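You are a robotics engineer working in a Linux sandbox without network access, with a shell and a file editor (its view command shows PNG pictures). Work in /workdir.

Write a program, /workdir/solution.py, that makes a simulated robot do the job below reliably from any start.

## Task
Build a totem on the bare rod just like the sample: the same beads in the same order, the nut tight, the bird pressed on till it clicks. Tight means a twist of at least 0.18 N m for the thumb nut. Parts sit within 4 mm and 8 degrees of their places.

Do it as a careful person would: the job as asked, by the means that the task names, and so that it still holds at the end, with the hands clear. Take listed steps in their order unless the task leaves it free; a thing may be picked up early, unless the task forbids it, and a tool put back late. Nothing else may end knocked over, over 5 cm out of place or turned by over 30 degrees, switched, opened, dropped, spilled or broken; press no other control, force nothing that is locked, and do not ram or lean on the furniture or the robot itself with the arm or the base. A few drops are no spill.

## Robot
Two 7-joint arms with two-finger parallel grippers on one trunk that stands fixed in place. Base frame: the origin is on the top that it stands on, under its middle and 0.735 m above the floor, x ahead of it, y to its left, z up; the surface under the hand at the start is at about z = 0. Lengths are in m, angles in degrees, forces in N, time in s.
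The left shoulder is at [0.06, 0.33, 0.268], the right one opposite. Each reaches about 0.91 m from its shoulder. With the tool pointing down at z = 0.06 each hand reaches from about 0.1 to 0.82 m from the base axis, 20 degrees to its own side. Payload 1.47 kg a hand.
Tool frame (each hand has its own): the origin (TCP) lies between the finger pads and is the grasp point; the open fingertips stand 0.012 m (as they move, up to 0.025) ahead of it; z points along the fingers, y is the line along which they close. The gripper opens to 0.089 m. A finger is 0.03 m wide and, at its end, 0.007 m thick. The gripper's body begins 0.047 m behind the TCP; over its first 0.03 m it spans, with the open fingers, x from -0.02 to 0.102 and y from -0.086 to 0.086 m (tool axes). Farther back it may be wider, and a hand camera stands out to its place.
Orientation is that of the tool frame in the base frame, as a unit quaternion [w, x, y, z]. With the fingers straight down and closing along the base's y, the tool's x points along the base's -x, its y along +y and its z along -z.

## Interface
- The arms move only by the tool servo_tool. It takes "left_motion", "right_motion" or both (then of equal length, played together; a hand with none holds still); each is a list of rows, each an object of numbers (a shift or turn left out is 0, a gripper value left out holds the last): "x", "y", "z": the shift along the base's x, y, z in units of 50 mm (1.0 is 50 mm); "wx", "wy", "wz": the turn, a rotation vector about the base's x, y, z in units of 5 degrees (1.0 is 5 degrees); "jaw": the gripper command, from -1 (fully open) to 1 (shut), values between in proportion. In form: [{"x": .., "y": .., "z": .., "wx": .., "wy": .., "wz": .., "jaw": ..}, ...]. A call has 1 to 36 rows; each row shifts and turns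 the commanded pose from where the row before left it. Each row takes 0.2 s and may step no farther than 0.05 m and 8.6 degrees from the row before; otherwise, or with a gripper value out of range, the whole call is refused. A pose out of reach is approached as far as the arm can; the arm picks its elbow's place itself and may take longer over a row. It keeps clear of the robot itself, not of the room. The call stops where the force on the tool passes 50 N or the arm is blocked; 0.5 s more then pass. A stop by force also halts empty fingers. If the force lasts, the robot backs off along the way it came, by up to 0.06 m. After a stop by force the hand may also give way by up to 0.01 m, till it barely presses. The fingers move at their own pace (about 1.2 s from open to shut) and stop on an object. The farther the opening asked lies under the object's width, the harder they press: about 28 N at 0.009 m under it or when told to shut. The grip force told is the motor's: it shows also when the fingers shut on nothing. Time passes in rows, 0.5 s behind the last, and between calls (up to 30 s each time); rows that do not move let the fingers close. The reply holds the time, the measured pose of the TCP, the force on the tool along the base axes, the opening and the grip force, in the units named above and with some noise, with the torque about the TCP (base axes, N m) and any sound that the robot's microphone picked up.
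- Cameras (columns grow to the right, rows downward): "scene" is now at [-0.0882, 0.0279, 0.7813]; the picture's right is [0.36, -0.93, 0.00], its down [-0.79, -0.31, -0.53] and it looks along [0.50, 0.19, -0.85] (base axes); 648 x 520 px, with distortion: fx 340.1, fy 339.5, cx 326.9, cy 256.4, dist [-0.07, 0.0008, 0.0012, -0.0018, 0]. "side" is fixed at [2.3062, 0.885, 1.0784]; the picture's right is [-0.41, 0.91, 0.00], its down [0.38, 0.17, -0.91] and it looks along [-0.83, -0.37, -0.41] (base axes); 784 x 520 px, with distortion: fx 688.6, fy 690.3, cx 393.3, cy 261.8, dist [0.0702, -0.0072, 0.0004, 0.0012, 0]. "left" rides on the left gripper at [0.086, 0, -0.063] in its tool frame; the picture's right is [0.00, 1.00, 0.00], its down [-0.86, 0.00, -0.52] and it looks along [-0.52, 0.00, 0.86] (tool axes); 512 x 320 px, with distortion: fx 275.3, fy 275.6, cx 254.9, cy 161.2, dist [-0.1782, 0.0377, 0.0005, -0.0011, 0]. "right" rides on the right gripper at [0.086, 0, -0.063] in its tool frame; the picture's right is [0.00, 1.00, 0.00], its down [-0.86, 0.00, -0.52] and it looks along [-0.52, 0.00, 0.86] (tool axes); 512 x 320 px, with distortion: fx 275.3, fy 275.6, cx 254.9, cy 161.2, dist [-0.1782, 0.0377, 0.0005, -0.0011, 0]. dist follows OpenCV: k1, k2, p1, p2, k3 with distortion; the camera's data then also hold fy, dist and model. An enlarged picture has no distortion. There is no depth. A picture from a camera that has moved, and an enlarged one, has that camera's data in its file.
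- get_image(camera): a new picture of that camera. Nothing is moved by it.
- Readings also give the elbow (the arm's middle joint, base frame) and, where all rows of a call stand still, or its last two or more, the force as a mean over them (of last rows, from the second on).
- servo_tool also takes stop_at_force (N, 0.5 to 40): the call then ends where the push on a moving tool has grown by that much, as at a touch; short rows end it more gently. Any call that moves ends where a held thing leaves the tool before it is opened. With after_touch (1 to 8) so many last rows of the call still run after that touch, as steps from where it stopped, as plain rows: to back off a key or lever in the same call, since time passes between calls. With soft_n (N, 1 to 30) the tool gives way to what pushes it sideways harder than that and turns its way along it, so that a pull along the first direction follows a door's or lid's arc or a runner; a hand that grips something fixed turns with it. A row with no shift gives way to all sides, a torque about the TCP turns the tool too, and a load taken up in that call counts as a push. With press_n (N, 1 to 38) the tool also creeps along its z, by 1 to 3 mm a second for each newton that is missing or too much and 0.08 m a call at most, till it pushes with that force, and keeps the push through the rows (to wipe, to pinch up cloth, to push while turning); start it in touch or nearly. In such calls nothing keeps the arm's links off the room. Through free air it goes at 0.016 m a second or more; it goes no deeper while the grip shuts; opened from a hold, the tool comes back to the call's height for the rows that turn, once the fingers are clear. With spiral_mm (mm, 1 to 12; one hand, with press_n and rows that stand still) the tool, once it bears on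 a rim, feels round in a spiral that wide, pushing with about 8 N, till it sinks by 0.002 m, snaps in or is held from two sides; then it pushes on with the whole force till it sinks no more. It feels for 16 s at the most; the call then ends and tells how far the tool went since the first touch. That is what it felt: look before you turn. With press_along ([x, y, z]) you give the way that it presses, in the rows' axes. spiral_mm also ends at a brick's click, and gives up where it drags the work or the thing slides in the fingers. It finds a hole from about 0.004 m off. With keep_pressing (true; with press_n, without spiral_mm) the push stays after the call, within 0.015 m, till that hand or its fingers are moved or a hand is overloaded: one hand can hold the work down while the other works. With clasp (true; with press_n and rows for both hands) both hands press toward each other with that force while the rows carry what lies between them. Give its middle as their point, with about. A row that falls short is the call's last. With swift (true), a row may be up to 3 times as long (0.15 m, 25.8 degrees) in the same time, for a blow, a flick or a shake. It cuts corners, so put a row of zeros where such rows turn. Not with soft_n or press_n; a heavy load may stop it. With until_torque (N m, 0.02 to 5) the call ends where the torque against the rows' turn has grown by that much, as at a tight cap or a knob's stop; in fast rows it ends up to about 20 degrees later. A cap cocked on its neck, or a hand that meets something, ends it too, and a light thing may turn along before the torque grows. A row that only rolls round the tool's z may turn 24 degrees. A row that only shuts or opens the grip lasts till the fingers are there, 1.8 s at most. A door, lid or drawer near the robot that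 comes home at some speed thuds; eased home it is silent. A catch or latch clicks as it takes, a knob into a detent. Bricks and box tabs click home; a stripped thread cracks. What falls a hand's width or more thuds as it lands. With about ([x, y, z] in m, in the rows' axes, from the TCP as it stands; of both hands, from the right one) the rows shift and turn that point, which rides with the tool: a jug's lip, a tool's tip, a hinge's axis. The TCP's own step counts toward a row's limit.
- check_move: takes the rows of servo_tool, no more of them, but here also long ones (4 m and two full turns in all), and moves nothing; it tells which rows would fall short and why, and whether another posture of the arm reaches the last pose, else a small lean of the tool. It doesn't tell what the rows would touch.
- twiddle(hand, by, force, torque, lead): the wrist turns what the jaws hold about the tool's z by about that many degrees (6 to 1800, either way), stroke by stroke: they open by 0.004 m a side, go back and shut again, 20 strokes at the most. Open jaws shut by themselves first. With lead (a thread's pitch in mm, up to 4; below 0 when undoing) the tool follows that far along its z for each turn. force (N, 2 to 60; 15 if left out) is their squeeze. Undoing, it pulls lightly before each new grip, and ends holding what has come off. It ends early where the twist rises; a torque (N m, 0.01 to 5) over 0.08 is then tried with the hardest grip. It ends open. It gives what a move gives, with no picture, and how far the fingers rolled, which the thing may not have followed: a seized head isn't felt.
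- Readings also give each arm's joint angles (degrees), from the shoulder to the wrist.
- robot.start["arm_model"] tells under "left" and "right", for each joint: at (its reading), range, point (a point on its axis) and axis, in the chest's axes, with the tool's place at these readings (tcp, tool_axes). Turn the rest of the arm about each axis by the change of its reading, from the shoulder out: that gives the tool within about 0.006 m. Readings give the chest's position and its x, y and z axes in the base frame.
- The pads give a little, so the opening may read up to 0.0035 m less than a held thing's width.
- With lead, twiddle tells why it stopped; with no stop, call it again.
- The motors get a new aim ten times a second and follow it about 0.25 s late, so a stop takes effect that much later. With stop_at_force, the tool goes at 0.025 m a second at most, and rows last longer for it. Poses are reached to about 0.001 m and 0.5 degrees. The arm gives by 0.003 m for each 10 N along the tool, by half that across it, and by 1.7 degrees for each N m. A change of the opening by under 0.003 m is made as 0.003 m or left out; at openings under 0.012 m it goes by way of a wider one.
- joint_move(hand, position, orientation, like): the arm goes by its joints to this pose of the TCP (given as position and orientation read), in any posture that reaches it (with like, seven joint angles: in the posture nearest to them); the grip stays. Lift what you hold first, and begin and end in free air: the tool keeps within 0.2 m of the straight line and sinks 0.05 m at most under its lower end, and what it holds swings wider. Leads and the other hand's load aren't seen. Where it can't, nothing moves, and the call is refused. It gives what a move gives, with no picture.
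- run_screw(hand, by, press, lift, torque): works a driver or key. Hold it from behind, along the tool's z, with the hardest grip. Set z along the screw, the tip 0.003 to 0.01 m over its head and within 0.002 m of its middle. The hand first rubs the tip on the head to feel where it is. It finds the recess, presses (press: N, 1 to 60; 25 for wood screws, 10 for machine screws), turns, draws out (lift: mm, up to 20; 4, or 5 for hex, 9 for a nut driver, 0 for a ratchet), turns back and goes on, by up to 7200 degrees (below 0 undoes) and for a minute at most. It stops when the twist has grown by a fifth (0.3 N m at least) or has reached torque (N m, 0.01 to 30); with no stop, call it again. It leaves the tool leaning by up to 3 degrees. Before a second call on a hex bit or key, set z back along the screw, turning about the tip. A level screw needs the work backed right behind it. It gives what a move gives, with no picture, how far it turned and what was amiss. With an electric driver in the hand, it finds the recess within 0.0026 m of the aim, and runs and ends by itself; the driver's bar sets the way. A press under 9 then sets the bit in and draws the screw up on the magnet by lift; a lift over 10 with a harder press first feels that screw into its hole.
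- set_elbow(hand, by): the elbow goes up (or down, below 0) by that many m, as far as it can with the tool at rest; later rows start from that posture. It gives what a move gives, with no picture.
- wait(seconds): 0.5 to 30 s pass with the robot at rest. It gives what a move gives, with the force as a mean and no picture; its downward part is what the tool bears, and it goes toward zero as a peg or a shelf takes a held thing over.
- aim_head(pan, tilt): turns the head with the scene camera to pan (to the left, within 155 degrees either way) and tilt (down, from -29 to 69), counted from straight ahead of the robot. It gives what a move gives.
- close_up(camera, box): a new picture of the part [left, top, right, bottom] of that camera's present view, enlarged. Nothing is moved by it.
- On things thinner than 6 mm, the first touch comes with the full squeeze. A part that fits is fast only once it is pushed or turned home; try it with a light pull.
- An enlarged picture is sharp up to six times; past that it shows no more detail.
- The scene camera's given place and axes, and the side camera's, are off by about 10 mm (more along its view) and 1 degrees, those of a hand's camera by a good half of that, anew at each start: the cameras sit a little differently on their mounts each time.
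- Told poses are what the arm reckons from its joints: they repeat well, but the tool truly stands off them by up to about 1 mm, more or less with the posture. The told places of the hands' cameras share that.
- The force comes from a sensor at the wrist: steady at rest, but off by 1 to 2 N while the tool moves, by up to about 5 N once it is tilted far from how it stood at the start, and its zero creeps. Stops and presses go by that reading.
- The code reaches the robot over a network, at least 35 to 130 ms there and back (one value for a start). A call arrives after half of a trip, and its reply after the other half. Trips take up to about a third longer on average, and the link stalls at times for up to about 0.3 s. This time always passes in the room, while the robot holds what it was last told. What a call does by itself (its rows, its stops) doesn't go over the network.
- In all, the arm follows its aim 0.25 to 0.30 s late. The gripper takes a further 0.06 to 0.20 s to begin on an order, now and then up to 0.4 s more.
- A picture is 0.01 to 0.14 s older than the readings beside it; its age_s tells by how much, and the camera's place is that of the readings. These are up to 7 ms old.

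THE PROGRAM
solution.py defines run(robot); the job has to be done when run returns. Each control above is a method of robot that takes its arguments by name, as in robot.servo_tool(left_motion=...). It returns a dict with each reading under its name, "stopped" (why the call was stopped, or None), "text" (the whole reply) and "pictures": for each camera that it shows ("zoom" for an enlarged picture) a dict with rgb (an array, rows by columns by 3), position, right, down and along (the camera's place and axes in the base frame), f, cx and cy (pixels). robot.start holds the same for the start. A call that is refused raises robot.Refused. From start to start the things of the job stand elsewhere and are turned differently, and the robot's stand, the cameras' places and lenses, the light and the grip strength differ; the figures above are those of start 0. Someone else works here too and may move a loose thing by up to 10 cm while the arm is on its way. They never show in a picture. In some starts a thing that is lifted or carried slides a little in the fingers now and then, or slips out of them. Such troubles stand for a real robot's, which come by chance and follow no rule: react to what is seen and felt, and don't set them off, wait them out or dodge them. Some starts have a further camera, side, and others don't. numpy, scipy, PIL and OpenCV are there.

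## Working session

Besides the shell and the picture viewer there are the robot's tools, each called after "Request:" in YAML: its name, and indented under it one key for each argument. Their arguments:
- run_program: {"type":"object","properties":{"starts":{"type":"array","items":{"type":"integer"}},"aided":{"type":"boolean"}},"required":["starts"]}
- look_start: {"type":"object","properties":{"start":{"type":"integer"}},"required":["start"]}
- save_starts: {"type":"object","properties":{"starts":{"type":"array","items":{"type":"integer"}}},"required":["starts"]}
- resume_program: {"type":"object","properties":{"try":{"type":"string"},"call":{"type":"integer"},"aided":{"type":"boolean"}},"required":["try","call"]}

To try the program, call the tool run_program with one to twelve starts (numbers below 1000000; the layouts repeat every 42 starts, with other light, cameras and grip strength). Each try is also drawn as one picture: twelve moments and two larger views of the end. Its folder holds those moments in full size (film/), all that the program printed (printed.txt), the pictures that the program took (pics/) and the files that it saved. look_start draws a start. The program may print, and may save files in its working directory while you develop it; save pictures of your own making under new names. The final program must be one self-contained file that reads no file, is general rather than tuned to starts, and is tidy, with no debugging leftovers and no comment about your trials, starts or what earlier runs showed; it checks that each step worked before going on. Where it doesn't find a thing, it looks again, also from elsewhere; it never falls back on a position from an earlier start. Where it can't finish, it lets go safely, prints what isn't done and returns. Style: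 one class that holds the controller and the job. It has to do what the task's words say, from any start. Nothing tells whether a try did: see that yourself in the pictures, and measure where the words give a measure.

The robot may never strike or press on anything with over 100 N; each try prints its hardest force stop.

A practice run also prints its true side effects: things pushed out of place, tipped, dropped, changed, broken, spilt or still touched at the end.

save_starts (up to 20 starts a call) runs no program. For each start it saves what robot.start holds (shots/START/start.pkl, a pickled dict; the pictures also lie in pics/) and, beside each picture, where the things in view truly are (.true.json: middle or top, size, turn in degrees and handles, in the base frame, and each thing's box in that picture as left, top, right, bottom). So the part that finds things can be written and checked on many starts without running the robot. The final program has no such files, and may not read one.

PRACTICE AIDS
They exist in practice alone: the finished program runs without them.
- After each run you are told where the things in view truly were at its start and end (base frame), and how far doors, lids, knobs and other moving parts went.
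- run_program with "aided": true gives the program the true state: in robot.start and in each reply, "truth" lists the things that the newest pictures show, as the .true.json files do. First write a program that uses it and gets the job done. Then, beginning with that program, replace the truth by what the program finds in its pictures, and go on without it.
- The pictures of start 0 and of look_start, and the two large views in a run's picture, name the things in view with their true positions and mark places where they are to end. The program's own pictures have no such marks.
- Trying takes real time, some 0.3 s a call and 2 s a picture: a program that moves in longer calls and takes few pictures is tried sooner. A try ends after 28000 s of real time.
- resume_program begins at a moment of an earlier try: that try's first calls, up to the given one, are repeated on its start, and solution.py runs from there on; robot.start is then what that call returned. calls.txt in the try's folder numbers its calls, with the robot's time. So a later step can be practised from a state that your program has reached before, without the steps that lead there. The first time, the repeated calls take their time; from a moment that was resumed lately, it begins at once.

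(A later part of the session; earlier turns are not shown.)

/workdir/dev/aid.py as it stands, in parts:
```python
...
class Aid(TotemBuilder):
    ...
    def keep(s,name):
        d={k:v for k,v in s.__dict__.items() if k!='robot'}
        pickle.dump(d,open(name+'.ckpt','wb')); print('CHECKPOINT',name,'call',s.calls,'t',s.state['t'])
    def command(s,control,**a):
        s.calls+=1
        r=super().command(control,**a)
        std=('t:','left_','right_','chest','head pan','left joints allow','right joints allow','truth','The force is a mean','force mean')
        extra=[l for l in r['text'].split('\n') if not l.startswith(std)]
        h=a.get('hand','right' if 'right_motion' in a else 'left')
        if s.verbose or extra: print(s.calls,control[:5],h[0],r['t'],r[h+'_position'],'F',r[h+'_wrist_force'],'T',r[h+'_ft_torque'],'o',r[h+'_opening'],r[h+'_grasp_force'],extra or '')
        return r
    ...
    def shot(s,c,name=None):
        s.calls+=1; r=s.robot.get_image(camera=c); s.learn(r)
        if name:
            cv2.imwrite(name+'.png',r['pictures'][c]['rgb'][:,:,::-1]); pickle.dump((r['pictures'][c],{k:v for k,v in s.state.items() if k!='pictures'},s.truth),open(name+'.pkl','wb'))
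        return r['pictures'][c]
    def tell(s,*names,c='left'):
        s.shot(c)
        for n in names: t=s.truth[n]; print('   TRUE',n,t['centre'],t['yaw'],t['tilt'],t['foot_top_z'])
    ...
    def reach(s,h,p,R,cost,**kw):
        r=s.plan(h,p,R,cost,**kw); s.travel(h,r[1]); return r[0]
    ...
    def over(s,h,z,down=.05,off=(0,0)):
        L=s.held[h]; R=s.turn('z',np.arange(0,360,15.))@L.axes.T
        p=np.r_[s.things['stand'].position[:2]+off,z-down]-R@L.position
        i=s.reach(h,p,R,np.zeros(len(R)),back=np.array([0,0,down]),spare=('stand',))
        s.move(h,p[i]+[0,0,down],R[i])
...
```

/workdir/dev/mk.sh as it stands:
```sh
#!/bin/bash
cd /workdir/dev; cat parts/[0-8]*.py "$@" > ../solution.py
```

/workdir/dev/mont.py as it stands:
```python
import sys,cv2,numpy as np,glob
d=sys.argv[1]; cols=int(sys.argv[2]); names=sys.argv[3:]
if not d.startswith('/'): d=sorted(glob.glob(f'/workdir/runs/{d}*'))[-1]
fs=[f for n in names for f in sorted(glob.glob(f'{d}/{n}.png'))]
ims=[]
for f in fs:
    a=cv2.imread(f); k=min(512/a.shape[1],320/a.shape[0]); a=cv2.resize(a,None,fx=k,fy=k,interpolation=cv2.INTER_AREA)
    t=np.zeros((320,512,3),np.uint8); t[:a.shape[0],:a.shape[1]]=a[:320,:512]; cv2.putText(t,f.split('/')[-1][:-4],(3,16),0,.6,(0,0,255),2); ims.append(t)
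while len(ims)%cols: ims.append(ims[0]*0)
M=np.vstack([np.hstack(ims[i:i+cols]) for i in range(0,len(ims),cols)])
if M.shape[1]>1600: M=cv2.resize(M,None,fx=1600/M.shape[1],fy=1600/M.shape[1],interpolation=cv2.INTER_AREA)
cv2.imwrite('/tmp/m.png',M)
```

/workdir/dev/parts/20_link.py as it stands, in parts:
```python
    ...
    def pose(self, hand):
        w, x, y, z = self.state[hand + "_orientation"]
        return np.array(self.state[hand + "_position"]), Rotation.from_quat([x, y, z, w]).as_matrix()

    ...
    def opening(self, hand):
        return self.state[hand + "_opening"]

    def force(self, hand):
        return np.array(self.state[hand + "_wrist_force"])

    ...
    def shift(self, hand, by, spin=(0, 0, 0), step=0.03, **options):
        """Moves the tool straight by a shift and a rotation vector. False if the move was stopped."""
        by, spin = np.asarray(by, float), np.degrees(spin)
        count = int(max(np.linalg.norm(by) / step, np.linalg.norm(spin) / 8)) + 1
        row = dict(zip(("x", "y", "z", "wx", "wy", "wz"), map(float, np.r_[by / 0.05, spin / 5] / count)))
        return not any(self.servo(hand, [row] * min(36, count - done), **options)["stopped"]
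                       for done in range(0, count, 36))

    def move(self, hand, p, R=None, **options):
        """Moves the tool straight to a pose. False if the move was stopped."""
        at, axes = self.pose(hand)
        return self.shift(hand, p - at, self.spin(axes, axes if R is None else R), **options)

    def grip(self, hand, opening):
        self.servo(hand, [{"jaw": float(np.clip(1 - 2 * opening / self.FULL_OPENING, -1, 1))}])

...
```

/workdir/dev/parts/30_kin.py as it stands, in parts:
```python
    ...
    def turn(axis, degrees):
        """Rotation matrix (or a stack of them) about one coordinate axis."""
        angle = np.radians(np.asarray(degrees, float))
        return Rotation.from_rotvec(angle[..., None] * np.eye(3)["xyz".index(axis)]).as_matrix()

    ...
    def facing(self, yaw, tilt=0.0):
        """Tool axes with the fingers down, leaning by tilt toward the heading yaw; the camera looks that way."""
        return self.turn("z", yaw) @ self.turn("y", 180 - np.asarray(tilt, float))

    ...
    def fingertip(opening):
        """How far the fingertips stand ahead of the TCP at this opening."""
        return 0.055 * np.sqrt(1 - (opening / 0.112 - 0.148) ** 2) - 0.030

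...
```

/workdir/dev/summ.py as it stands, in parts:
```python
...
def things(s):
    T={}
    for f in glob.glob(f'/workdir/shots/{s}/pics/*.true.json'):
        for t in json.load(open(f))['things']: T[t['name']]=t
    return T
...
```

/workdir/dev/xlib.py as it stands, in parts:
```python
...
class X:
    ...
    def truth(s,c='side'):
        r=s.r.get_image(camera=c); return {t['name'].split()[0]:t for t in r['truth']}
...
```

Request:
resume_program:
  try: "013_start22"
  call: 177
  aided: true

```text
start 22: the program ran to its end; ended at 485 s after 107 calls; force stops 0; side effects: totem sample is still touched; picture: runs/015_start22/film.png
truly, at the start (base frame, m): totem stand middle [0.377, 0.19, 0.144], turned 46.0 degrees; ball bead middle [0.54, 0.112, 0.02], turned 135.0 degrees; saucer bead middle [0.537, 0.223, 0.009], turned 103.0 degrees; melon bead middle [0.624, 0.083, 0.018], turned 61.0 degrees; drum bead middle [0.455, 0.301, 0.015], turned 82.0 degrees; diamond bead middle [0.292, 0.093, 0.015], turned -157.0 degrees; bell bead middle [0.721, 0.193, 0.017], turned -6.0 degrees; berry bead middle [0.424, 0.025, 0.014], turned 36.0 degrees; thumb nut middle [0.287, -0.051, 0.007], turned -167.0 degrees; bird finial middle [0.611, 0.292, 0.012], turned -123.0 degrees; barrel bead middle [0.361, -0.021, 0.023], turned 45.0 degrees; sample totem middle [0.38, 0.455, 0.163], turned 85.0 degrees; cone bead middle [0.495, -0.014, 0.016], turned 45.0 degrees
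truly, at the end (base frame, m): totem stand middle [0.379, 0.197, 0.144], turned 32.0 degrees; ball bead middle [0.379, 0.198, 0.065], turned 123.0 degrees; saucer bead middle [0.379, 0.198, 0.094], turned 76.0 degrees; melon bead middle [0.38, 0.198, 0.121], turned 48.0 degrees; drum bead middle [0.38, 0.197, 0.154], turned 47.0 degrees; diamond bead middle [0.379, 0.197, 0.184], turned -154.0 degrees; bell bead middle [0.379, 0.198, 0.216], turned -39.0 degrees; berry bead middle [0.379, 0.198, 0.246], turned 4.0 degrees; thumb nut middle [0.379, 0.197, 0.267], turned 113.0 degrees; bird finial middle [0.611, 0.292, 0.012], turned -123.0 degrees; sample totem middle [0.391, 0.447, 0.169], turned 84.0 degrees; barrel bead middle [0.361, -0.021, 0.023], turned 45.0 degrees; cone bead middle [0.495, -0.014, 0.016], turned 45.0 degrees
478.4 [0.3794, 0.1975, 0.291] F [2.8, 2.5, 0.9] T [0.05, -0.09, 0.16] o 0.0297 27.6 ['hardest press of base, trunk or arm so far: 45 N', 'stops so far: 2']
280 wait l 479.6 [0.3794, 0.1975, 0.2911] F [2.6, 2.4, 0.9] T [0.04, -0.08, 0.13] o 0.0297 28.0 ['hardest press of base, trunk or arm so far: 45 N', 'stops so far: 2']
281 wait l 482.2 [0.3794, 0.1975, 0.2911] F [2.9, 2.4, 0.9] T [0.04, -0.09, 0.11] o 0.0297 28.1 ['hardest press of base, trunk or arm so far: 45 N', 'stops so far: 2']
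283 servo l 483.9 [0.3794, 0.1975, 0.291] F [-0.3, -0.2, 1.0] T [0.03, -0.05, 0.02] o 0.0449 0.0 ['hardest press of base, trunk or arm so far: 45 N', 'stops so far: 2']
284 servo l 484.9 [0.3776, 0.1968, 0.3416] F [0.0, -0.1, 0.6] T [0.02, -0.01, 0.01] o 0.0449 0.1 ['the left forearm leant on something, up to 8 N', 'hardest press of base, trunk or arm so far: 45 N', 'stops so far: 2']
yaw -150.7 0.07 0.06 0.04 [ 2.8 -4.9  0.6] [177.0, 45.0, 19.0, 137.0]
yaw -165.9 0.27 0.16 0.12 [-1.7 -6.1  0.7] [172.0, 43.0, 17.0, 135.0]
yaw 179.3 0.39 0.22 0.13 [-3.2 -5.5  0.5] [158.0, 43.0, 16.0, 134.0]
yaw 164.4 0.38 0.25 0.17 [-4.7  2.6  1.4] [144.0, 39.0, 13.0, 131.0]
yaw 149.6 0.48 0.32 0.18 [-3.1 -1.3  1.3] [131.0, 39.0, 13.0, 131.0]
yaw 134.3 0.35 0.23 0.18 [-3.5 -5.2  0.6] [130.0, 39.0, 12.0, 130.0]
yaw 119.2 0.13 0.1 0.06 [-4.6 -4.8  0.5] [130.0, 39.0, 12.0, 130.0]
yaw 105.1 0.01 0.03 0.03 [-2.1 -5.  -0.4] [128.0, 36.0, 10.0, 128.0]
yaw -149.7 0.14 -0.02 -0.03 [-3.5  4.1  1.7] [128.0, 36.0, 10.0, 128.0]
yaw -164.5 0.15 0.14 0.11 [-3.8  4.3  1.9] [127.0, 36.0, 10.0, 128.0]
yaw -179.3 0.44 0.27 0.16 [-0.7  4.5  0.6] [120.0, 33.0, 6.0, 125.0]
yaw 165.5 0.25 0.14 0.06 [-0.9  3.8  0.8] [120.0, 33.0, 6.0, 125.0]
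yaw 150.2 0.04 0.01 -0.08 [0.8 2.8 0.7] [120.0, 33.0, 6.0, 125.0]
yaw 135.7 0.48 0.32 0.17 [0.7 4.1 0.9] [117.0, 33.0, 6.0, 124.0]
yaw 120.7 0.28 0.19 0.15 [2.4 2.  0.8] [116.0, 33.0, 6.0, 124.0]
yaw 105.2 0.1 0.06 0.04 [0.4 2.3 0.8] [116.0, 33.0, 6.0, 124.0]
yaw -149.8 0.31 0.2 0.15 [-3.4  2.3  1.1] [116.0, 33.0, 6.0, 124.0]
yaw -164.9 0.1 0.07 0.02 [-3.5  3.8  1.4] [116.0, 33.0, 6.0, 124.0]
yaw -179.5 0.36 0.26 0.22 [1.7 5.1 0.7] [115.0, 32.0, 5.0, 124.0]
yaw 165.3 0.33 0.18 0.1 [-0.8  2.6  1.2] [114.0, 32.0, 5.0, 124.0]
yaw 150.3 0.12 0.1 0.03 [2.5 4.8 0.7] [114.0, 32.0, 5.0, 124.0]
yaw 135.3 0.36 0.19 0.16 [0.5 5.9 1.1] [114.0, 32.0, 5.0, 123.0]
yaw 120.7 0.35 0.21 0.17 [3.  3.7 0.6] [113.0, 32.0, 4.0, 123.0]
yaw 105.4 0.16 0.13 0.11 [2.9 2.4 0.9] [113.0, 32.0, 4.0, 123.0]
```

View /workdir/runs/015_start22/film.png

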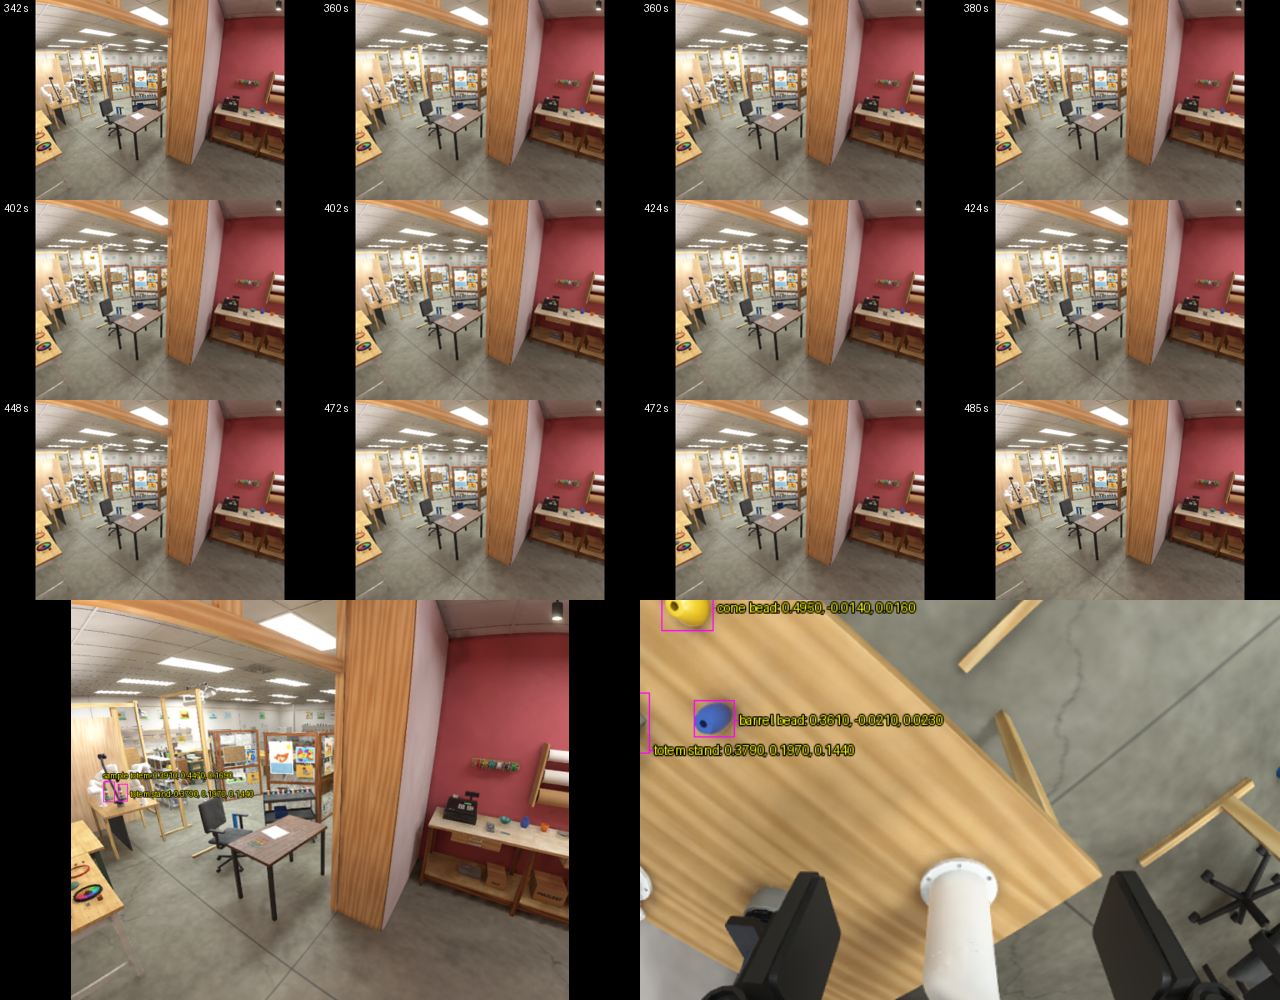

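```bash
cd /workdir; grep -n "leant\|stopped" runs/015_start22/printed.txt | cut -c1-330 | head -8; sed -n 1,4p runs/015_start22/printed.txt | cut -c1-300
```

```text
1:178 servo l 345.3 [0.3788, 0.1945, 0.2915] F [-0.3, -0.3, 0.8] T [0.04, -0.04, 0.02] o 0.0425 0.0 ['the left forearm leant on something, up to 43 N', 'stops so far: 1', 'stopped in row 13 (left hand): the arm was blocked (forearm on something outside); the commanded pose is now the measured one']
2:179 servo l 348.9 [0.3787, 0.1939, 0.2907] F [-0.2, -0.2, 0.5] T [0.03, -0.03, 0.01] o 0.0425 0.1 ['the left forearm leant on something, up to 8 N', 'stops so far: 1']
25:209 servo l 386.4 [0.3779, 0.1965, 0.2917] F [-2.3, -4.7, -1.5] T [-0.14, 0.09, 0.01] o 0.0275 27.5 ['the left forearm leant on something, up to 47 N', 'hardest press of base, trunk or arm so far: 45 N', 'stops so far: 2', 'stopped in row 2 (left hand): the arm was blocked (forearm on something outside); the commanded pose is
26:210 wait l 387.6 [0.3769, 0.1958, 0.2913] F [-1.7, -5.2, -0.6] T [-0.03, 0.0, 0.03] o 0.0275 28.2 ['the left forearm leant on something, up to 38 N', 'hardest press of base, trunk or arm so far: 45 N', 'stops so far: 2']
27:211 wait l 390.2 [0.3769, 0.1958, 0.2913] F [-2.1, -5.0, -0.4] T [-0.1, 0.05, 0.03] o 0.0275 28.1 ['the left forearm leant on something, up to 27 N', 'hardest press of base, trunk or arm so far: 45 N', 'stops so far: 2']
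28:213 servo l 392.0 [0.3774, 0.1965, 0.2917] F [-0.4, -0.3, 0.6] T [0.04, -0.07, 0.02] o 0.0451 0.1 ['the left forearm leant on something, up to 26 N', 'hardest press of base, trunk or arm so far: 45 N', 'stops so far: 2']
29:214 servo l 395.6 [0.3779, 0.1961, 0.2913] F [-0.4, -0.3, 0.5] T [0.05, -0.06, 0.01] o 0.0451 0.1 ['the left forearm leant on something, up to 6 N', 'hardest press of base, trunk or arm so far: 45 N', 'stops so far: 2']
83:284 servo l 484.9 [0.3776, 0.1968, 0.3416] F [0.0, -0.1, 0.6] T [0.02, -0.01, 0.01] o 0.0449 0.1 ['the left forearm leant on something, up to 8 N', 'hardest press of base, trunk or arm so far: 45 N', 'stops so far: 2']
178 servo l 345.3 [0.3788, 0.1945, 0.2915] F [-0.3, -0.3, 0.8] T [0.04, -0.04, 0.02] o 0.0425 0.0 ['the left forearm leant on something, up to 43 N', 'stops so far: 1', 'stopped in row 13 (left hand): the arm was blocked (forearm on something outside); the commanded pose is now the measured one']
179 servo l 348.9 [0.3787, 0.1939, 0.2907] F [-0.2, -0.2, 0.5] T [0.03, -0.03, 0.01] o 0.0425 0.1 ['the left forearm leant on something, up to 8 N', 'stops so far: 1']
180 servo l 350.4 [0.3796, 0.1927, 0.291] F [4.1, -2.8, 0.4] T [0.07, -0.05, 0.01] o 0.0299 27.6 ['stops so far: 1']
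181 servo l 351.4 [0.3795, 0.1927, 0.2913] F [2.7, -5.1, 0.5] T [-0.12, -0.13, 0.07] o 0.0293 27.8 ['stops so far: 1']
```

```bash
cd /workdir/dev; sed -i "s/std=('t:',/std=('stops so far','hardest press','t:',/" aid.py; cat >> aid.py <<'E'
    def pick_bird(s,h,tilt,flip,gz=.036):
        t=s.things['bird']; A=s.turn('z',t.yaw)@s.turn('x',84); O=t.position-A@[-.002,0,.0235]; G=O+A@[-.002,0,gz]
        s.grip(h,.08)
        R=s.facing(t.yaw+90,tilt)@s.turn('z',flip)
        tip=s.fingertip(.061); a=np.radians(abs(tilt)); ahead=(G[2]-.002-.015*np.sin(a))/np.cos(a)
        p=G-R[:,2]*(tip-ahead)
        print('G',G,'p',p,ahead)
        s.reach(h,p[None],R[None],np.zeros(1),back=np.array([0,0,.07]),spare=('bird',))
        s.move(h,p+[0,0,.06],R); s.shot(h,'bird_pre'); s.move(h,p,R); s.shot(h,'bird_at'); s.tell('bird'); s.grip(h,0); s.shot(h,'bird_grip'); s.tell('bird')
        P,T=s.pose(h); s.held[h]=Record(position=T.T@(O-P),axes=T.T@A,kind=t.kind); print('o',s.opening(h),s.held[h].position)
        s.shift(h,[0,0,.08]); del s.things['bird']; s.tell('bird'); s.shot(h,'bird_up')
E
cat > e.py <<'E'
def run(robot):
    s=Aid(robot,'/workdir/runs/013_start22/tight.ckpt'); h='left'
    s.threaded.append('nut'); s.held[h]=None
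    s.shift(h,[0,0,.05]); s.keep('free')
    s.pick_bird(h,0,180)
    s.over(h,.305,down=.03); s.shot(h,'bird_over'); s.tell('bird','stand'); s.keep('bird_over'); print(s.state['left_joint angles'])
    s.verbose=True
    s.shift(h,[0,0,-.035],step=.002,stop_at_force=3); s.tell('bird','stand'); s.shot(h,'bird_touch')
    for i in range(8):
        s.shift(h,[0,0,-.0015],step=.002); s.tell('bird')
        if s.force(h)[2]>28: break
    s.shot(h,'bird_home')
    s.grip(h,.08); s.shift(h,[0,0,.06]); s.tell('bird','stand')
E
./mk.sh aid.py e.py
```

```text
(no output)
```

Request:
resume_program:
  try: "013_start22"
  call: 177
  aided: true

```text
start 22: the program ran to its end; ended at 376 s after 45 calls; force stops 0; side effects: none; picture: runs/016_start22/film.png
truly, at the start (base frame, m): totem stand middle [0.377, 0.19, 0.144], turned 46.0 degrees; ball bead middle [0.54, 0.112, 0.02], turned 135.0 degrees; saucer bead middle [0.537, 0.223, 0.009], turned 103.0 degrees; melon bead middle [0.624, 0.083, 0.018], turned 61.0 degrees; drum bead middle [0.455, 0.301, 0.015], turned 82.0 degrees; diamond bead middle [0.292, 0.093, 0.015], turned -157.0 degrees; bell bead middle [0.721, 0.193, 0.017], turned -6.0 degrees; berry bead middle [0.424, 0.025, 0.014], turned 36.0 degrees; thumb nut middle [0.287, -0.051, 0.007], turned -167.0 degrees; bird finial middle [0.611, 0.292, 0.012], turned -123.0 degrees; barrel bead middle [0.361, -0.021, 0.023], turned 45.0 degrees; sample totem middle [0.38, 0.455, 0.163], turned 85.0 degrees; cone bead middle [0.495, -0.014, 0.016], turned 45.0 degrees
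truly, at the end (base frame, m): totem stand middle [0.377, 0.19, 0.144], turned 45.0 degrees; ball bead middle [0.377, 0.191, 0.065], turned 137.0 degrees; saucer bead middle [0.377, 0.191, 0.094], turned 90.0 degrees; melon bead middle [0.377, 0.191, 0.121], turned 63.0 degrees; drum bead middle [0.378, 0.19, 0.154], turned 62.0 degrees; diamond bead middle [0.377, 0.19, 0.184], turned -139.0 degrees; bell bead middle [0.377, 0.191, 0.216], turned -24.0 degrees; berry bead middle [0.377, 0.191, 0.246], turned 19.0 degrees; bird finial middle [0.376, 0.191, 0.304], turned -36.0 degrees; sample totem middle [0.38, 0.455, 0.163], turned 85.0 degrees; barrel bead middle [0.361, -0.021, 0.023], turned 45.0 degrees; cone bead middle [0.495, -0.014, 0.016], turned 45.0 degrees
4 joint l 358.3 [0.496, 0.2555, 0.1772] F [-0.5, 0.3, 0.1] T [-0.01, -0.1, 0.05] o 0.062 27.6 
195 joint l 360.1 [0.4074, 0.2265, 0.3479] F [-0.8, 1.3, 0.0] T [-0.04, -0.09, 0.23] o 0.062 27.6 
196 joint l 361.1 [0.3817, 0.1989, 0.3414] F [-0.4, 1.3, 0.2] T [0.03, -0.09, 0.19] o 0.062 27.4 
197 servo l 361.9 [0.3817, 0.1994, 0.3425] F [-0.2, 1.3, -0.1] T [0.0, -0.06, 0.17] o 0.062 27.5 
   TRUE bird [0.376, 0.192, 0.33] -36.0 1 [0.305, 0.354]
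   TRUE stand [0.377, 0.19, 0.144] 45.0 0 [0.0, 0.288]
CHECKPOINT bird_over call 199 t 361.9
[26.7, 19.9, -41.5, 104.4, 53.5, 137.9, 33.0]
200 servo l 365.2 [0.382, 0.1994, 0.3227] F [0.1, 0.4, 0.2] T [-0.02, -0.09, 0.19] o 0.062 27.2 ["stopped in row 12 (left hand): the force on the tool changed by as much as was asked; the commanded pose now lies on the row's line, as far along as the tool got"]
   TRUE bird [0.376, 0.192, 0.31] -36.0 1 [0.286, 0.334]
   TRUE stand [0.377, 0.19, 0.144] 45.0 0 [0.0, 0.288]
203 servo l 366.2 [0.3819, 0.1994, 0.3227] F [0.0, 0.7, 2.9] T [-0.05, -0.08, 0.19] o 0.062 27.4 
   TRUE bird [0.376, 0.192, 0.31] -36.0 1 [0.286, 0.334]
205 servo l 367.1 [0.3823, 0.1991, 0.3204] F [-0.1, 0.6, 0.5] T [-0.01, -0.1, 0.2] o 0.062 27.4 
   TRUE bird [0.376, 0.192, 0.307] -36.0 1 [0.283, 0.332]
207 servo l 368.1 [0.382, 0.199, 0.3187] F [0.1, 1.2, 0.1] T [-0.04, -0.06, 0.22] o 0.062 27.3 
   TRUE bird [0.376, 0.192, 0.306] -36.0 1 [0.282, 0.33]
209 servo l 369.0 [0.3822, 0.1988, 0.3174] F [0.1, 1.1, 0.1] T [0.01, -0.08, 0.18] o 0.062 27.4 
   TRUE bird [0.376, 0.191, 0.304] -36.0 1 [0.28, 0.329]
211 servo l 369.9 [0.3822, 0.1988, 0.3171] F [-0.1, 1.3, 3.3] T [0.02, -0.06, 0.19] o 0.062 27.4 
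   TRUE bird [0.376, 0.191, 0.304] -36.0 1 [0.28, 0.328]
213 servo l 370.9 [0.3822, 0.1988, 0.3169] F [-0.2, 1.1, 8.6] T [0.05, 0.01, 0.2] o 0.062 27.5 
   TRUE bird [0.376, 0.191, 0.304] -36.0 1 [0.28, 0.328]
215 servo l 371.8 [0.3823, 0.1989, 0.3165] F [-0.2, 0.9, 10.9] T [0.06, 0.03, 0.16] o 0.062 26.8 
   TRUE bird [0.376, 0.191, 0.304] -36.0 1 [0.279, 0.328]
217 servo l 372.7 [0.3823, 0.199, 0.3163] F [0.1, 1.3, 14.0] T [0.01, 0.05, 0.16] o 0.062 27.3 
   TRUE bird [0.376, 0.191, 0.303] -36.0 1 [0.279, 0.328]
220 servo l 375.0 [0.3822, 0.1989, 0.317] F [0.0, 1.4, 0.4] T [0.01, -0.08, 0.15] o 0.0803 0.1 
221 servo l 376.2 [0.3822, 0.1989, 0.3714] F [-0.4, 1.5, 0.3] T [0.0, -0.07, 0.21] o 0.0803 0.1 
   TRUE bird [0.376, 0.191, 0.304] -36.0 0 [0.28, 0.328]
   TRUE stand [0.377, 0.19, 0.144] 45.0 0 [0.0, 0.288]
```

```bash
cd /workdir; head -22 runs/016_start22/printed.txt | cut -c1-200; python3 dev/mont.py 016 3 bird_pre bird_at bird_grip bird_over bird_touch bird_home
```

```text
178 servo l 343.3 [0.3771, 0.1905, 0.3365] F [-0.5, -0.3, 0.4] T [0.04, -0.08, 0.01] o 0.0425 0.1 
CHECKPOINT free call 178 t 343.3
179 servo l 344.7 [0.3772, 0.1905, 0.3364] F [-0.5, -0.3, 0.4] T [0.03, -0.08, 0.01] o 0.0803 0.0 
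G [0.6006 0.2988 0.0133] p [0.6006 0.2988 0.0225] 0.011306605790845668
180 joint l 347.1 [0.4447, 0.1497, 0.3648] F [-0.2, -0.3, 0.7] T [0.05, -0.01, 0.03] o 0.0803 0.0 
181 joint l 348.6 [0.5318, 0.1727, 0.2486] F [-0.1, -0.3, 0.6] T [0.05, -0.02, 0.01] o 0.0803 0.1 
182 joint l 350.0 [0.6, 0.2993, 0.0926] F [-0.4, -0.3, 0.6] T [0.04, -0.06, 0.01] o 0.0803 0.0 
183 servo l 351.0 [0.6003, 0.2979, 0.0819] F [-0.3, -0.2, 0.5] T [0.03, -0.05, 0.01] o 0.0801 0.2 
185 servo l 352.1 [0.6014, 0.2993, 0.0236] F [-0.5, -0.1, 0.3] T [0.01, -0.08, 0.01] o 0.0803 0.1 
   TRUE bird [0.611, 0.292, 0.012] -123.0 84 [-0.009, 0.033]
188 servo l 354.3 [0.601, 0.2993, 0.0232] F [-0.3, -0.3, 0.8] T [0.04, -0.04, 0.0] o 0.062 27.2 
   TRUE bird [0.61, 0.291, 0.012] -123.0 84 [-0.008, 0.033]
o 0.062 [0.0357 0.0025 0.0137]
191 servo l 355.9 [0.6008, 0.2991, 0.103] F [-0.3, -0.2, 0.0] T [0.03, -0.05, 0.01] o 0.062 28.0 
   TRUE bird [0.611, 0.291, 0.092] -123.0 84 [0.072, 0.113]
194 joint l 358.3 [0.496, 0.2555, 0.1772] F [-0.5, 0.3, 0.1] T [-0.01, -0.1, 0.05] o 0.062 27.6 
195 joint l 360.1 [0.4074, 0.2265, 0.3479] F [-0.8, 1.3, 0.0] T [-0.04, -0.09, 0.23] o 0.062 27.6 
196 joint l 361.1 [0.3817, 0.1989, 0.3414] F [-0.4, 1.3, 0.2] T [0.03, -0.09, 0.19] o 0.062 27.4 
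197 servo l 361.9 [0.3817, 0.1994, 0.3425] F [-0.2, 1.3, -0.1] T [0.0, -0.06, 0.17] o 0.062 27.5 
   TRUE bird [0.376, 0.192, 0.33] -36.0 1 [0.305, 0.354]
   TRUE stand [0.377, 0.19, 0.144] 45.0 0 [0.0, 0.288]
CHECKPOINT bird_over call 199 t 361.9
```

View /tmp/m.png

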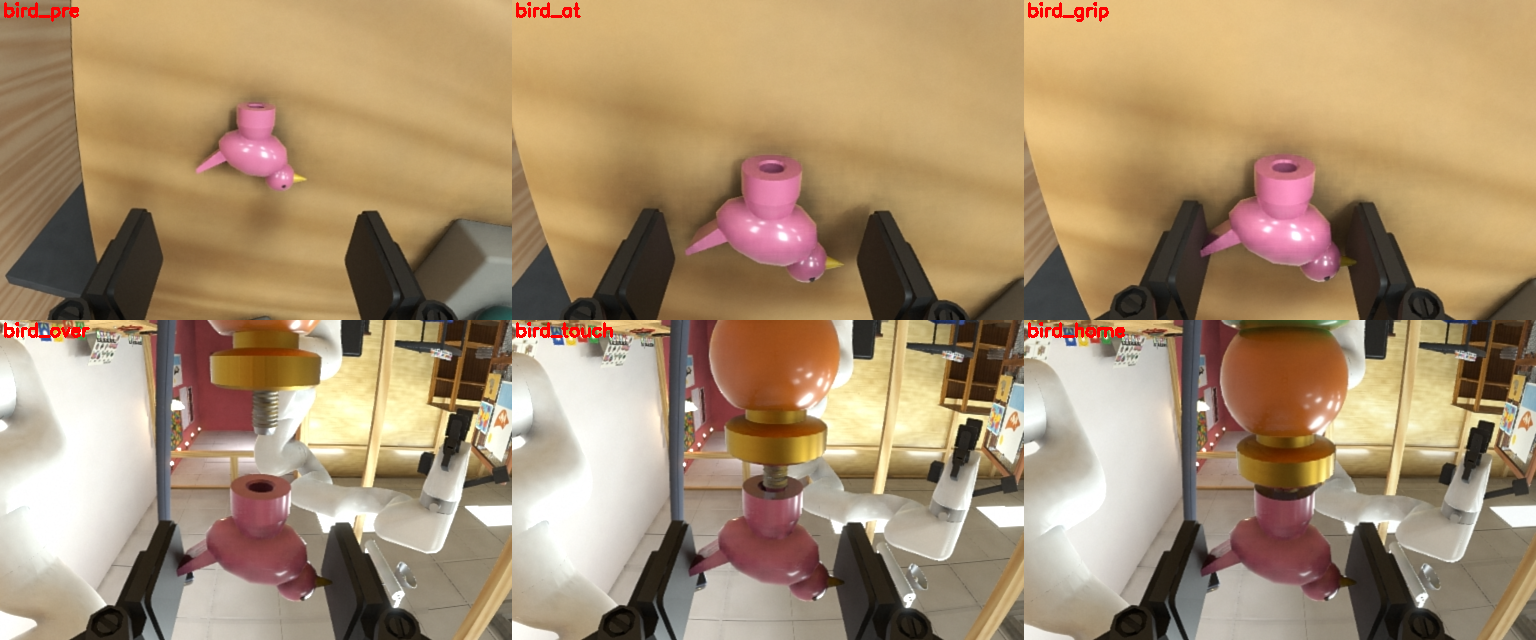

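```bash
cd /workdir/dev; sed -i "s/s.shot(h,'bird_home')/pass/" e.py; cat > e.py <<'E'
def run(robot):
    s=Aid(robot,'/workdir/runs/016_start22/bird_over.ckpt'); h='left'
    s.verbose=True
    s.shift(h,[0,0,-.026],step=.002)
    for i in range(12):
        s.shift(h,[0,0,-.0015],step=.002); s.tell('bird')
        if s.force(h)[2]>30: break
    s.shot(h,'bird_home')
    s.shift(h,[0,0,.009],step=.002);s.tell('bird')
    s.shift(h,[0,0,.002],step=.002);s.tell('bird')
    s.grip(h,.08); s.shift(h,[0,0,.06]); s.tell('bird','stand')
E
./mk.sh aid.py e.py
```

```text
(no output)
```

Request:
resume_program:
  try: "016_start22"
  call: 199
  aided: true

```text
start 22: the program ran to its end; ended at 383 s after 33 calls; force stops 0; side effects: none; picture: runs/017_start22/film.png
truly, at the start (base frame, m): totem stand middle [0.377, 0.19, 0.144], turned 46.0 degrees; ball bead middle [0.54, 0.112, 0.02], turned 135.0 degrees; saucer bead middle [0.537, 0.223, 0.009], turned 103.0 degrees; melon bead middle [0.624, 0.083, 0.018], turned 61.0 degrees; drum bead middle [0.455, 0.301, 0.015], turned 82.0 degrees; diamond bead middle [0.292, 0.093, 0.015], turned -157.0 degrees; bell bead middle [0.721, 0.193, 0.017], turned -6.0 degrees; berry bead middle [0.424, 0.025, 0.014], turned 36.0 degrees; thumb nut middle [0.287, -0.051, 0.007], turned -167.0 degrees; bird finial middle [0.611, 0.292, 0.012], turned -123.0 degrees; barrel bead middle [0.361, -0.021, 0.023], turned 45.0 degrees; sample totem middle [0.38, 0.455, 0.163], turned 85.0 degrees; cone bead middle [0.495, -0.014, 0.016], turned 45.0 degrees
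truly, at the end (base frame, m): totem stand middle [0.377, 0.19, 0.144], turned 45.0 degrees; ball bead middle [0.377, 0.191, 0.065], turned 137.0 degrees; saucer bead middle [0.377, 0.191, 0.094], turned 90.0 degrees; melon bead middle [0.377, 0.191, 0.121], turned 63.0 degrees; drum bead middle [0.378, 0.19, 0.154], turned 62.0 degrees; diamond bead middle [0.377, 0.19, 0.184], turned -139.0 degrees; bell bead middle [0.377, 0.191, 0.216], turned -24.0 degrees; berry bead middle [0.377, 0.191, 0.246], turned 19.0 degrees; thumb nut middle [0.377, 0.19, 0.267], turned 177.0 degrees; bird finial middle [0.376, 0.191, 0.303], turned -36.0 degrees; sample totem middle [0.38, 0.455, 0.163], turned 85.0 degrees; barrel bead middle [0.361, -0.021, 0.023], turned 45.0 degrees; cone bead middle [0.495, -0.014, 0.016], turned 45.0 degrees
rvo l 366.4 [0.3823, 0.1988, 0.317] F [0.2, 0.7, 6.8] T [0.06, -0.05, 0.2] o 0.062 27.1 
   TRUE bird [0.376, 0.191, 0.304] -36.0 1 [0.28, 0.328]
203 servo l 367.3 [0.3821, 0.1986, 0.3166] F [0.1, 0.9, 11.2] T [0.06, 0.0, 0.22] o 0.062 27.3 
   TRUE bird [0.376, 0.191, 0.304] -36.0 1 [0.279, 0.328]
205 servo l 368.4 [0.382, 0.1986, 0.3163] F [0.3, 1.4, 14.4] T [-0.01, 0.03, 0.22] o 0.062 27.4 
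   TRUE bird [0.376, 0.191, 0.303] -36.0 1 [0.279, 0.328]
207 servo l 369.4 [0.3821, 0.1988, 0.3161] F [0.4, 1.7, 17.2] T [-0.09, 0.03, 0.25] o 0.062 27.4 
   TRUE bird [0.376, 0.191, 0.303] -36.0 1 [0.279, 0.328]
209 servo l 370.3 [0.3824, 0.1989, 0.315] F [1.8, 0.1, 19.1] T [-0.02, 0.05, 0.18] o 0.062 27.5 ['heard: snap']
   TRUE bird [0.376, 0.191, 0.303] -36.0 1 [0.278, 0.327]
211 servo l 371.2 [0.3825, 0.1982, 0.3145] F [1.5, -0.4, 21.2] T [-0.07, 0.02, 0.13] o 0.062 27.6 
   TRUE bird [0.376, 0.191, 0.303] -36.0 1 [0.279, 0.327]
213 servo l 372.1 [0.3824, 0.1982, 0.3133] F [3.8, -1.9, 21.9] T [-0.12, -0.02, 0.18] o 0.062 28.0 
   TRUE bird [0.376, 0.191, 0.303] -36.0 1 [0.279, 0.327]
215 servo l 373.1 [0.3826, 0.1981, 0.312] F [3.6, -2.2, 22.0] T [-0.1, -0.02, 0.17] o 0.062 27.0 
   TRUE bird [0.376, 0.191, 0.303] -36.0 1 [0.279, 0.327]
217 servo l 374.0 [0.3825, 0.1982, 0.3108] F [0.8, -0.8, 22.0] T [-0.09, 0.01, 0.14] o 0.062 27.2 
   TRUE bird [0.376, 0.191, 0.303] -36.0 1 [0.279, 0.327]
219 servo l 374.9 [0.3824, 0.1979, 0.309] F [3.7, -1.6, 21.8] T [-0.11, 0.02, 0.16] o 0.062 27.4 
   TRUE bird [0.376, 0.191, 0.303] -36.0 1 [0.279, 0.327]
221 servo l 375.9 [0.3826, 0.1981, 0.3076] F [0.7, -0.5, 21.9] T [-0.09, 0.03, 0.1] o 0.062 27.2 
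   TRUE bird [0.376, 0.191, 0.303] -36.0 1 [0.279, 0.327]
223 servo l 376.8 [0.3825, 0.1979, 0.3061] F [3.0, -1.7, 22.0] T [-0.07, 0.0, 0.13] o 0.062 27.2 
   TRUE bird [0.376, 0.191, 0.303] -36.0 1 [0.279, 0.327]
226 servo l 378.7 [0.3826, 0.1976, 0.306] F [3.5, -1.5, -1.7] T [-0.12, -0.18, 0.07] o 0.062 27.6 
   TRUE bird [0.376, 0.191, 0.303] -36.0 0 [0.279, 0.326]
228 servo l 379.8 [0.3825, 0.1976, 0.306] F [3.1, -1.2, -7.4] T [-0.11, -0.24, 0.07] o 0.062 27.4 
   TRUE bird [0.376, 0.191, 0.303] -36.0 0 [0.279, 0.326]
230 servo l 381.6 [0.3826, 0.1976, 0.306] F [-0.3, 1.3, 0.5] T [0.02, -0.09, 0.17] o 0.0803 0.1 
231 servo l 383.0 [0.3822, 0.1988, 0.3694] F [-0.3, 1.2, 0.1] T [-0.02, -0.06, 0.17] o 0.0803 0.1 
   TRUE bird [0.376, 0.191, 0.303] -36.0 0 [0.279, 0.326]
   TRUE stand [0.377, 0.19, 0.144] 45.0 0 [0.0, 0.288]
```

```bash
cd /workdir; cat runs/017_start22/printed.txt | cut -c1-200 | head -24
```

```text
200 servo l 365.5 [0.3823, 0.1988, 0.3171] F [0.3, 0.7, 4.5] T [0.03, -0.07, 0.21] o 0.062 27.0 
201 servo l 366.4 [0.3823, 0.1988, 0.317] F [0.2, 0.7, 6.8] T [0.06, -0.05, 0.2] o 0.062 27.1 
   TRUE bird [0.376, 0.191, 0.304] -36.0 1 [0.28, 0.328]
203 servo l 367.3 [0.3821, 0.1986, 0.3166] F [0.1, 0.9, 11.2] T [0.06, 0.0, 0.22] o 0.062 27.3 
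   TRUE bird [0.376, 0.191, 0.304] -36.0 1 [0.279, 0.328]
205 servo l 368.4 [0.382, 0.1986, 0.3163] F [0.3, 1.4, 14.4] T [-0.01, 0.03, 0.22] o 0.062 27.4 
   TRUE bird [0.376, 0.191, 0.303] -36.0 1 [0.279, 0.328]
207 servo l 369.4 [0.3821, 0.1988, 0.3161] F [0.4, 1.7, 17.2] T [-0.09, 0.03, 0.25] o 0.062 27.4 
   TRUE bird [0.376, 0.191, 0.303] -36.0 1 [0.279, 0.328]
209 servo l 370.3 [0.3824, 0.1989, 0.315] F [1.8, 0.1, 19.1] T [-0.02, 0.05, 0.18] o 0.062 27.5 ['heard: snap']
   TRUE bird [0.376, 0.191, 0.303] -36.0 1 [0.278, 0.327]
211 servo l 371.2 [0.3825, 0.1982, 0.3145] F [1.5, -0.4, 21.2] T [-0.07, 0.02, 0.13] o 0.062 27.6 
   TRUE bird [0.376, 0.191, 0.303] -36.0 1 [0.279, 0.327]
213 servo l 372.1 [0.3824, 0.1982, 0.3133] F [3.8, -1.9, 21.9] T [-0.12, -0.02, 0.18] o 0.062 28.0 
   TRUE bird [0.376, 0.191, 0.303] -36.0 1 [0.279, 0.327]
215 servo l 373.1 [0.3826, 0.1981, 0.312] F [3.6, -2.2, 22.0] T [-0.1, -0.02, 0.17] o 0.062 27.0 
   TRUE bird [0.376, 0.191, 0.303] -36.0 1 [0.279, 0.327]
217 servo l 374.0 [0.3825, 0.1982, 0.3108] F [0.8, -0.8, 22.0] T [-0.09, 0.01, 0.14] o 0.062 27.2 
   TRUE bird [0.376, 0.191, 0.303] -36.0 1 [0.279, 0.327]
219 servo l 374.9 [0.3824, 0.1979, 0.309] F [3.7, -1.6, 21.8] T [-0.11, 0.02, 0.16] o 0.062 27.4 
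   TRUE bird [0.376, 0.191, 0.303] -36.0 1 [0.279, 0.327]
221 servo l 375.9 [0.3826, 0.1981, 0.3076] F [0.7, -0.5, 21.9] T [-0.09, 0.03, 0.1] o 0.062 27.2 
   TRUE bird [0.376, 0.191, 0.303] -36.0 1 [0.279, 0.327]
223 servo l 376.8 [0.3825, 0.1979, 0.3061] F [3.0, -1.7, 22.0] T [-0.07, 0.0, 0.13] o 0.062 27.2 
```

```bash
cd /workdir/dev; sed -n 10,24p ../runs/011_start22/calls.txt | tr '\n' ';'; cat > e.py <<'E'
def run(robot):
    s=Aid(robot); h='left'; s.command('wait',seconds=.5)
    p0,R0=s.pose(h); f0=s.force(h); out=[]
    s.shot(h); n=max((t['centre'][2],n) for n,t in s.truth.items())[1]; t=s.truth[n]; print(n,t['centre'],p0)
    gap=t['foot_top_z'][0]-.288
    for off in (0,1.5,2.5,3.5,4.5):
      for ax in (0,1):
        d=np.eye(3)[ax]*off/1000
        s.move(h,p0+d+[0,0,-gap+.004],R0); ok=s.shift(h,[0,0,-.011 if n=='bird' else -.016],step=.002,stop_at_force=4); s.command('wait',seconds=.5); s.shot(h)
        out.append((off,ax,ok,'depth %.1f'%((p0[2]-gap-s.pose(h)[0][2])*1000),s.force(h)-f0,s.truth[n]['centre'],s.truth[n]['tilt'],s.truth['stand']['centre'],s.truth['stand']['tilt']))
        s.shift(h,[0,0,.02])
    for o in out: print(*o)
E
./mk.sh aid.py e.py
```

```text
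10 12.3 s get_image;11 14.3 s servo_tool;12 14.4 s get_image;13 15.7 s servo_tool;14 17.5 s joint_move;15 19.6 s joint_move;16 21.4 s joint_move;17 22.2 s servo_tool;18 22.3 s get_image;19 22.5 s get_image;20 23.3 s servo_tool;21 25.9 s servo_tool;22 27.2 s servo_tool;23 28.4 s servo_tool;24 28.5 s get_image;
```

Request:
resume_program:
  try: "011_start22"
  call: 164
  aided: true

```text
start 22: the program ran to its end; ended at 220 s after 52 calls; force stops 0; side effects: totem nut is still touched; picture: runs/018_start22/film.png
truly, at the start (base frame, m): totem stand middle [0.377, 0.19, 0.144], turned 46.0 degrees; ball bead middle [0.54, 0.112, 0.02], turned 135.0 degrees; saucer bead middle [0.537, 0.223, 0.009], turned 103.0 degrees; melon bead middle [0.624, 0.083, 0.018], turned 61.0 degrees; drum bead middle [0.455, 0.301, 0.015], turned 82.0 degrees; diamond bead middle [0.292, 0.093, 0.015], turned -157.0 degrees; bell bead middle [0.721, 0.193, 0.017], turned -6.0 degrees; berry bead middle [0.424, 0.025, 0.014], turned 36.0 degrees; thumb nut middle [0.287, -0.051, 0.007], turned -167.0 degrees; bird finial middle [0.611, 0.292, 0.012], turned -123.0 degrees; barrel bead middle [0.361, -0.021, 0.023], turned 45.0 degrees; sample totem middle [0.38, 0.455, 0.163], turned 85.0 degrees; cone bead middle [0.495, -0.014, 0.016], turned 45.0 degrees
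truly, at the end (base frame, m): totem stand middle [0.377, 0.19, 0.144], turned 46.0 degrees; ball bead middle [0.377, 0.191, 0.065], turned 137.0 degrees; saucer bead middle [0.377, 0.191, 0.094], turned 91.0 degrees; melon bead middle [0.377, 0.191, 0.121], turned 63.0 degrees; drum bead middle [0.378, 0.19, 0.154], turned 62.0 degrees; diamond bead middle [0.377, 0.19, 0.184], turned -139.0 degrees; bell bead middle [0.377, 0.191, 0.216], turned -23.0 degrees; berry bead middle [0.377, 0.191, 0.247], turned 19.0 degrees; thumb nut middle [0.376, 0.195, 0.315], turned -136.0 degrees; bird finial middle [0.611, 0.292, 0.012], turned -123.0 degrees; sample totem middle [0.38, 0.455, 0.163], turned 85.0 degrees; barrel bead middle [0.361, -0.021, 0.023], turned 45.0 degrees; cone bead middle [0.495, -0.014, 0.016], turned 45.0 degrees
ch as was asked; the commanded pose now lies on the row's line, as far along as the tool got"]
24 servo l 194.2 [0.3789, 0.191, 0.3144] F [-0.7, -0.1, 0.6] T [0.04, -0.02, 0.01] o 0.0288 27.5 ["stopped in row 6 (left hand): the force on the tool changed by as much as was asked; the commanded pose now lies on the row's line, as far along as the tool got"]
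29 servo l 198.9 [0.3759, 0.1934, 0.3144] F [-0.7, 0.2, 0.4] T [0.02, -0.04, 0.0] o 0.0288 28.4 ["stopped in row 5 (left hand): the force on the tool changed by as much as was asked; the commanded pose now lies on the row's line, as far along as the tool got"]
34 servo l 203.4 [0.38, 0.1907, 0.3143] F [-0.7, 0.1, 0.9] T [0.03, -0.01, 0.01] o 0.0288 28.0 ["stopped in row 5 (left hand): the force on the tool changed by as much as was asked; the commanded pose now lies on the row's line, as far along as the tool got"]
39 servo l 208.1 [0.3764, 0.1942, 0.3144] F [-0.4, 0.1, 0.7] T [0.03, 0.0, 0.0] o 0.0288 27.9 ["stopped in row 6 (left hand): the force on the tool changed by as much as was asked; the commanded pose now lies on the row's line, as far along as the tool got"]
44 servo l 212.9 [0.3808, 0.191, 0.3143] F [-0.5, 0.0, 0.6] T [0.05, 0.0, 0.01] o 0.0288 28.0 ["stopped in row 6 (left hand): the force on the tool changed by as much as was asked; the commanded pose now lies on the row's line, as far along as the tool got"]
49 servo l 217.4 [0.3763, 0.1951, 0.3144] F [-0.6, 0.2, 0.9] T [0.01, -0.02, 0.01] o 0.0288 28.6 ["stopped in row 5 (left hand): the force on the tool changed by as much as was asked; the commanded pose now lies on the row's line, as far along as the tool got"]
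0 0 True depth 11.5 [0.2 0.2 0.2] [0.377, 0.191, 0.284] 1 [0.377, 0.19, 0.144] 0
0 1 False depth 0.7 [1.5 0.  1.1] [0.376, 0.191, 0.295] 0 [0.377, 0.19, 0.144] 0
1.5 0 True depth 11.6 [0.1 0.2 0.1] [0.378, 0.19, 0.284] 0 [0.377, 0.19, 0.144] 0
1.5 1 False depth 0.8 [-0.1  0.1  1. ] [0.376, 0.192, 0.295] 0 [0.377, 0.19, 0.144] 0
2.5 0 False depth 0.6 [-0.2  0.2  1. ] [0.379, 0.191, 0.295] 0 [0.377, 0.19, 0.144] 0
2.5 1 False depth 0.6 [-0.2  0.3  0.9] [0.376, 0.193, 0.295] 0 [0.377, 0.19, 0.144] 0
3.5 0 False depth 0.7 [-0.3  0.3  0.9] [0.38, 0.191, 0.295] 0 [0.377, 0.19, 0.144] 0
3.5 1 False depth 0.6 [0.1 0.3 1. ] [0.376, 0.194, 0.295] 0 [0.377, 0.19, 0.144] 0
4.5 0 False depth 0.7 [-0.1  0.3  1. ] [0.381, 0.191, 0.295] 0 [0.377, 0.19, 0.144] 0
4.5 1 False depth 0.6 [-0.2  0.3  1.3] [0.376, 0.195, 0.295] 0 [0.377, 0.19, 0.144] 0
```

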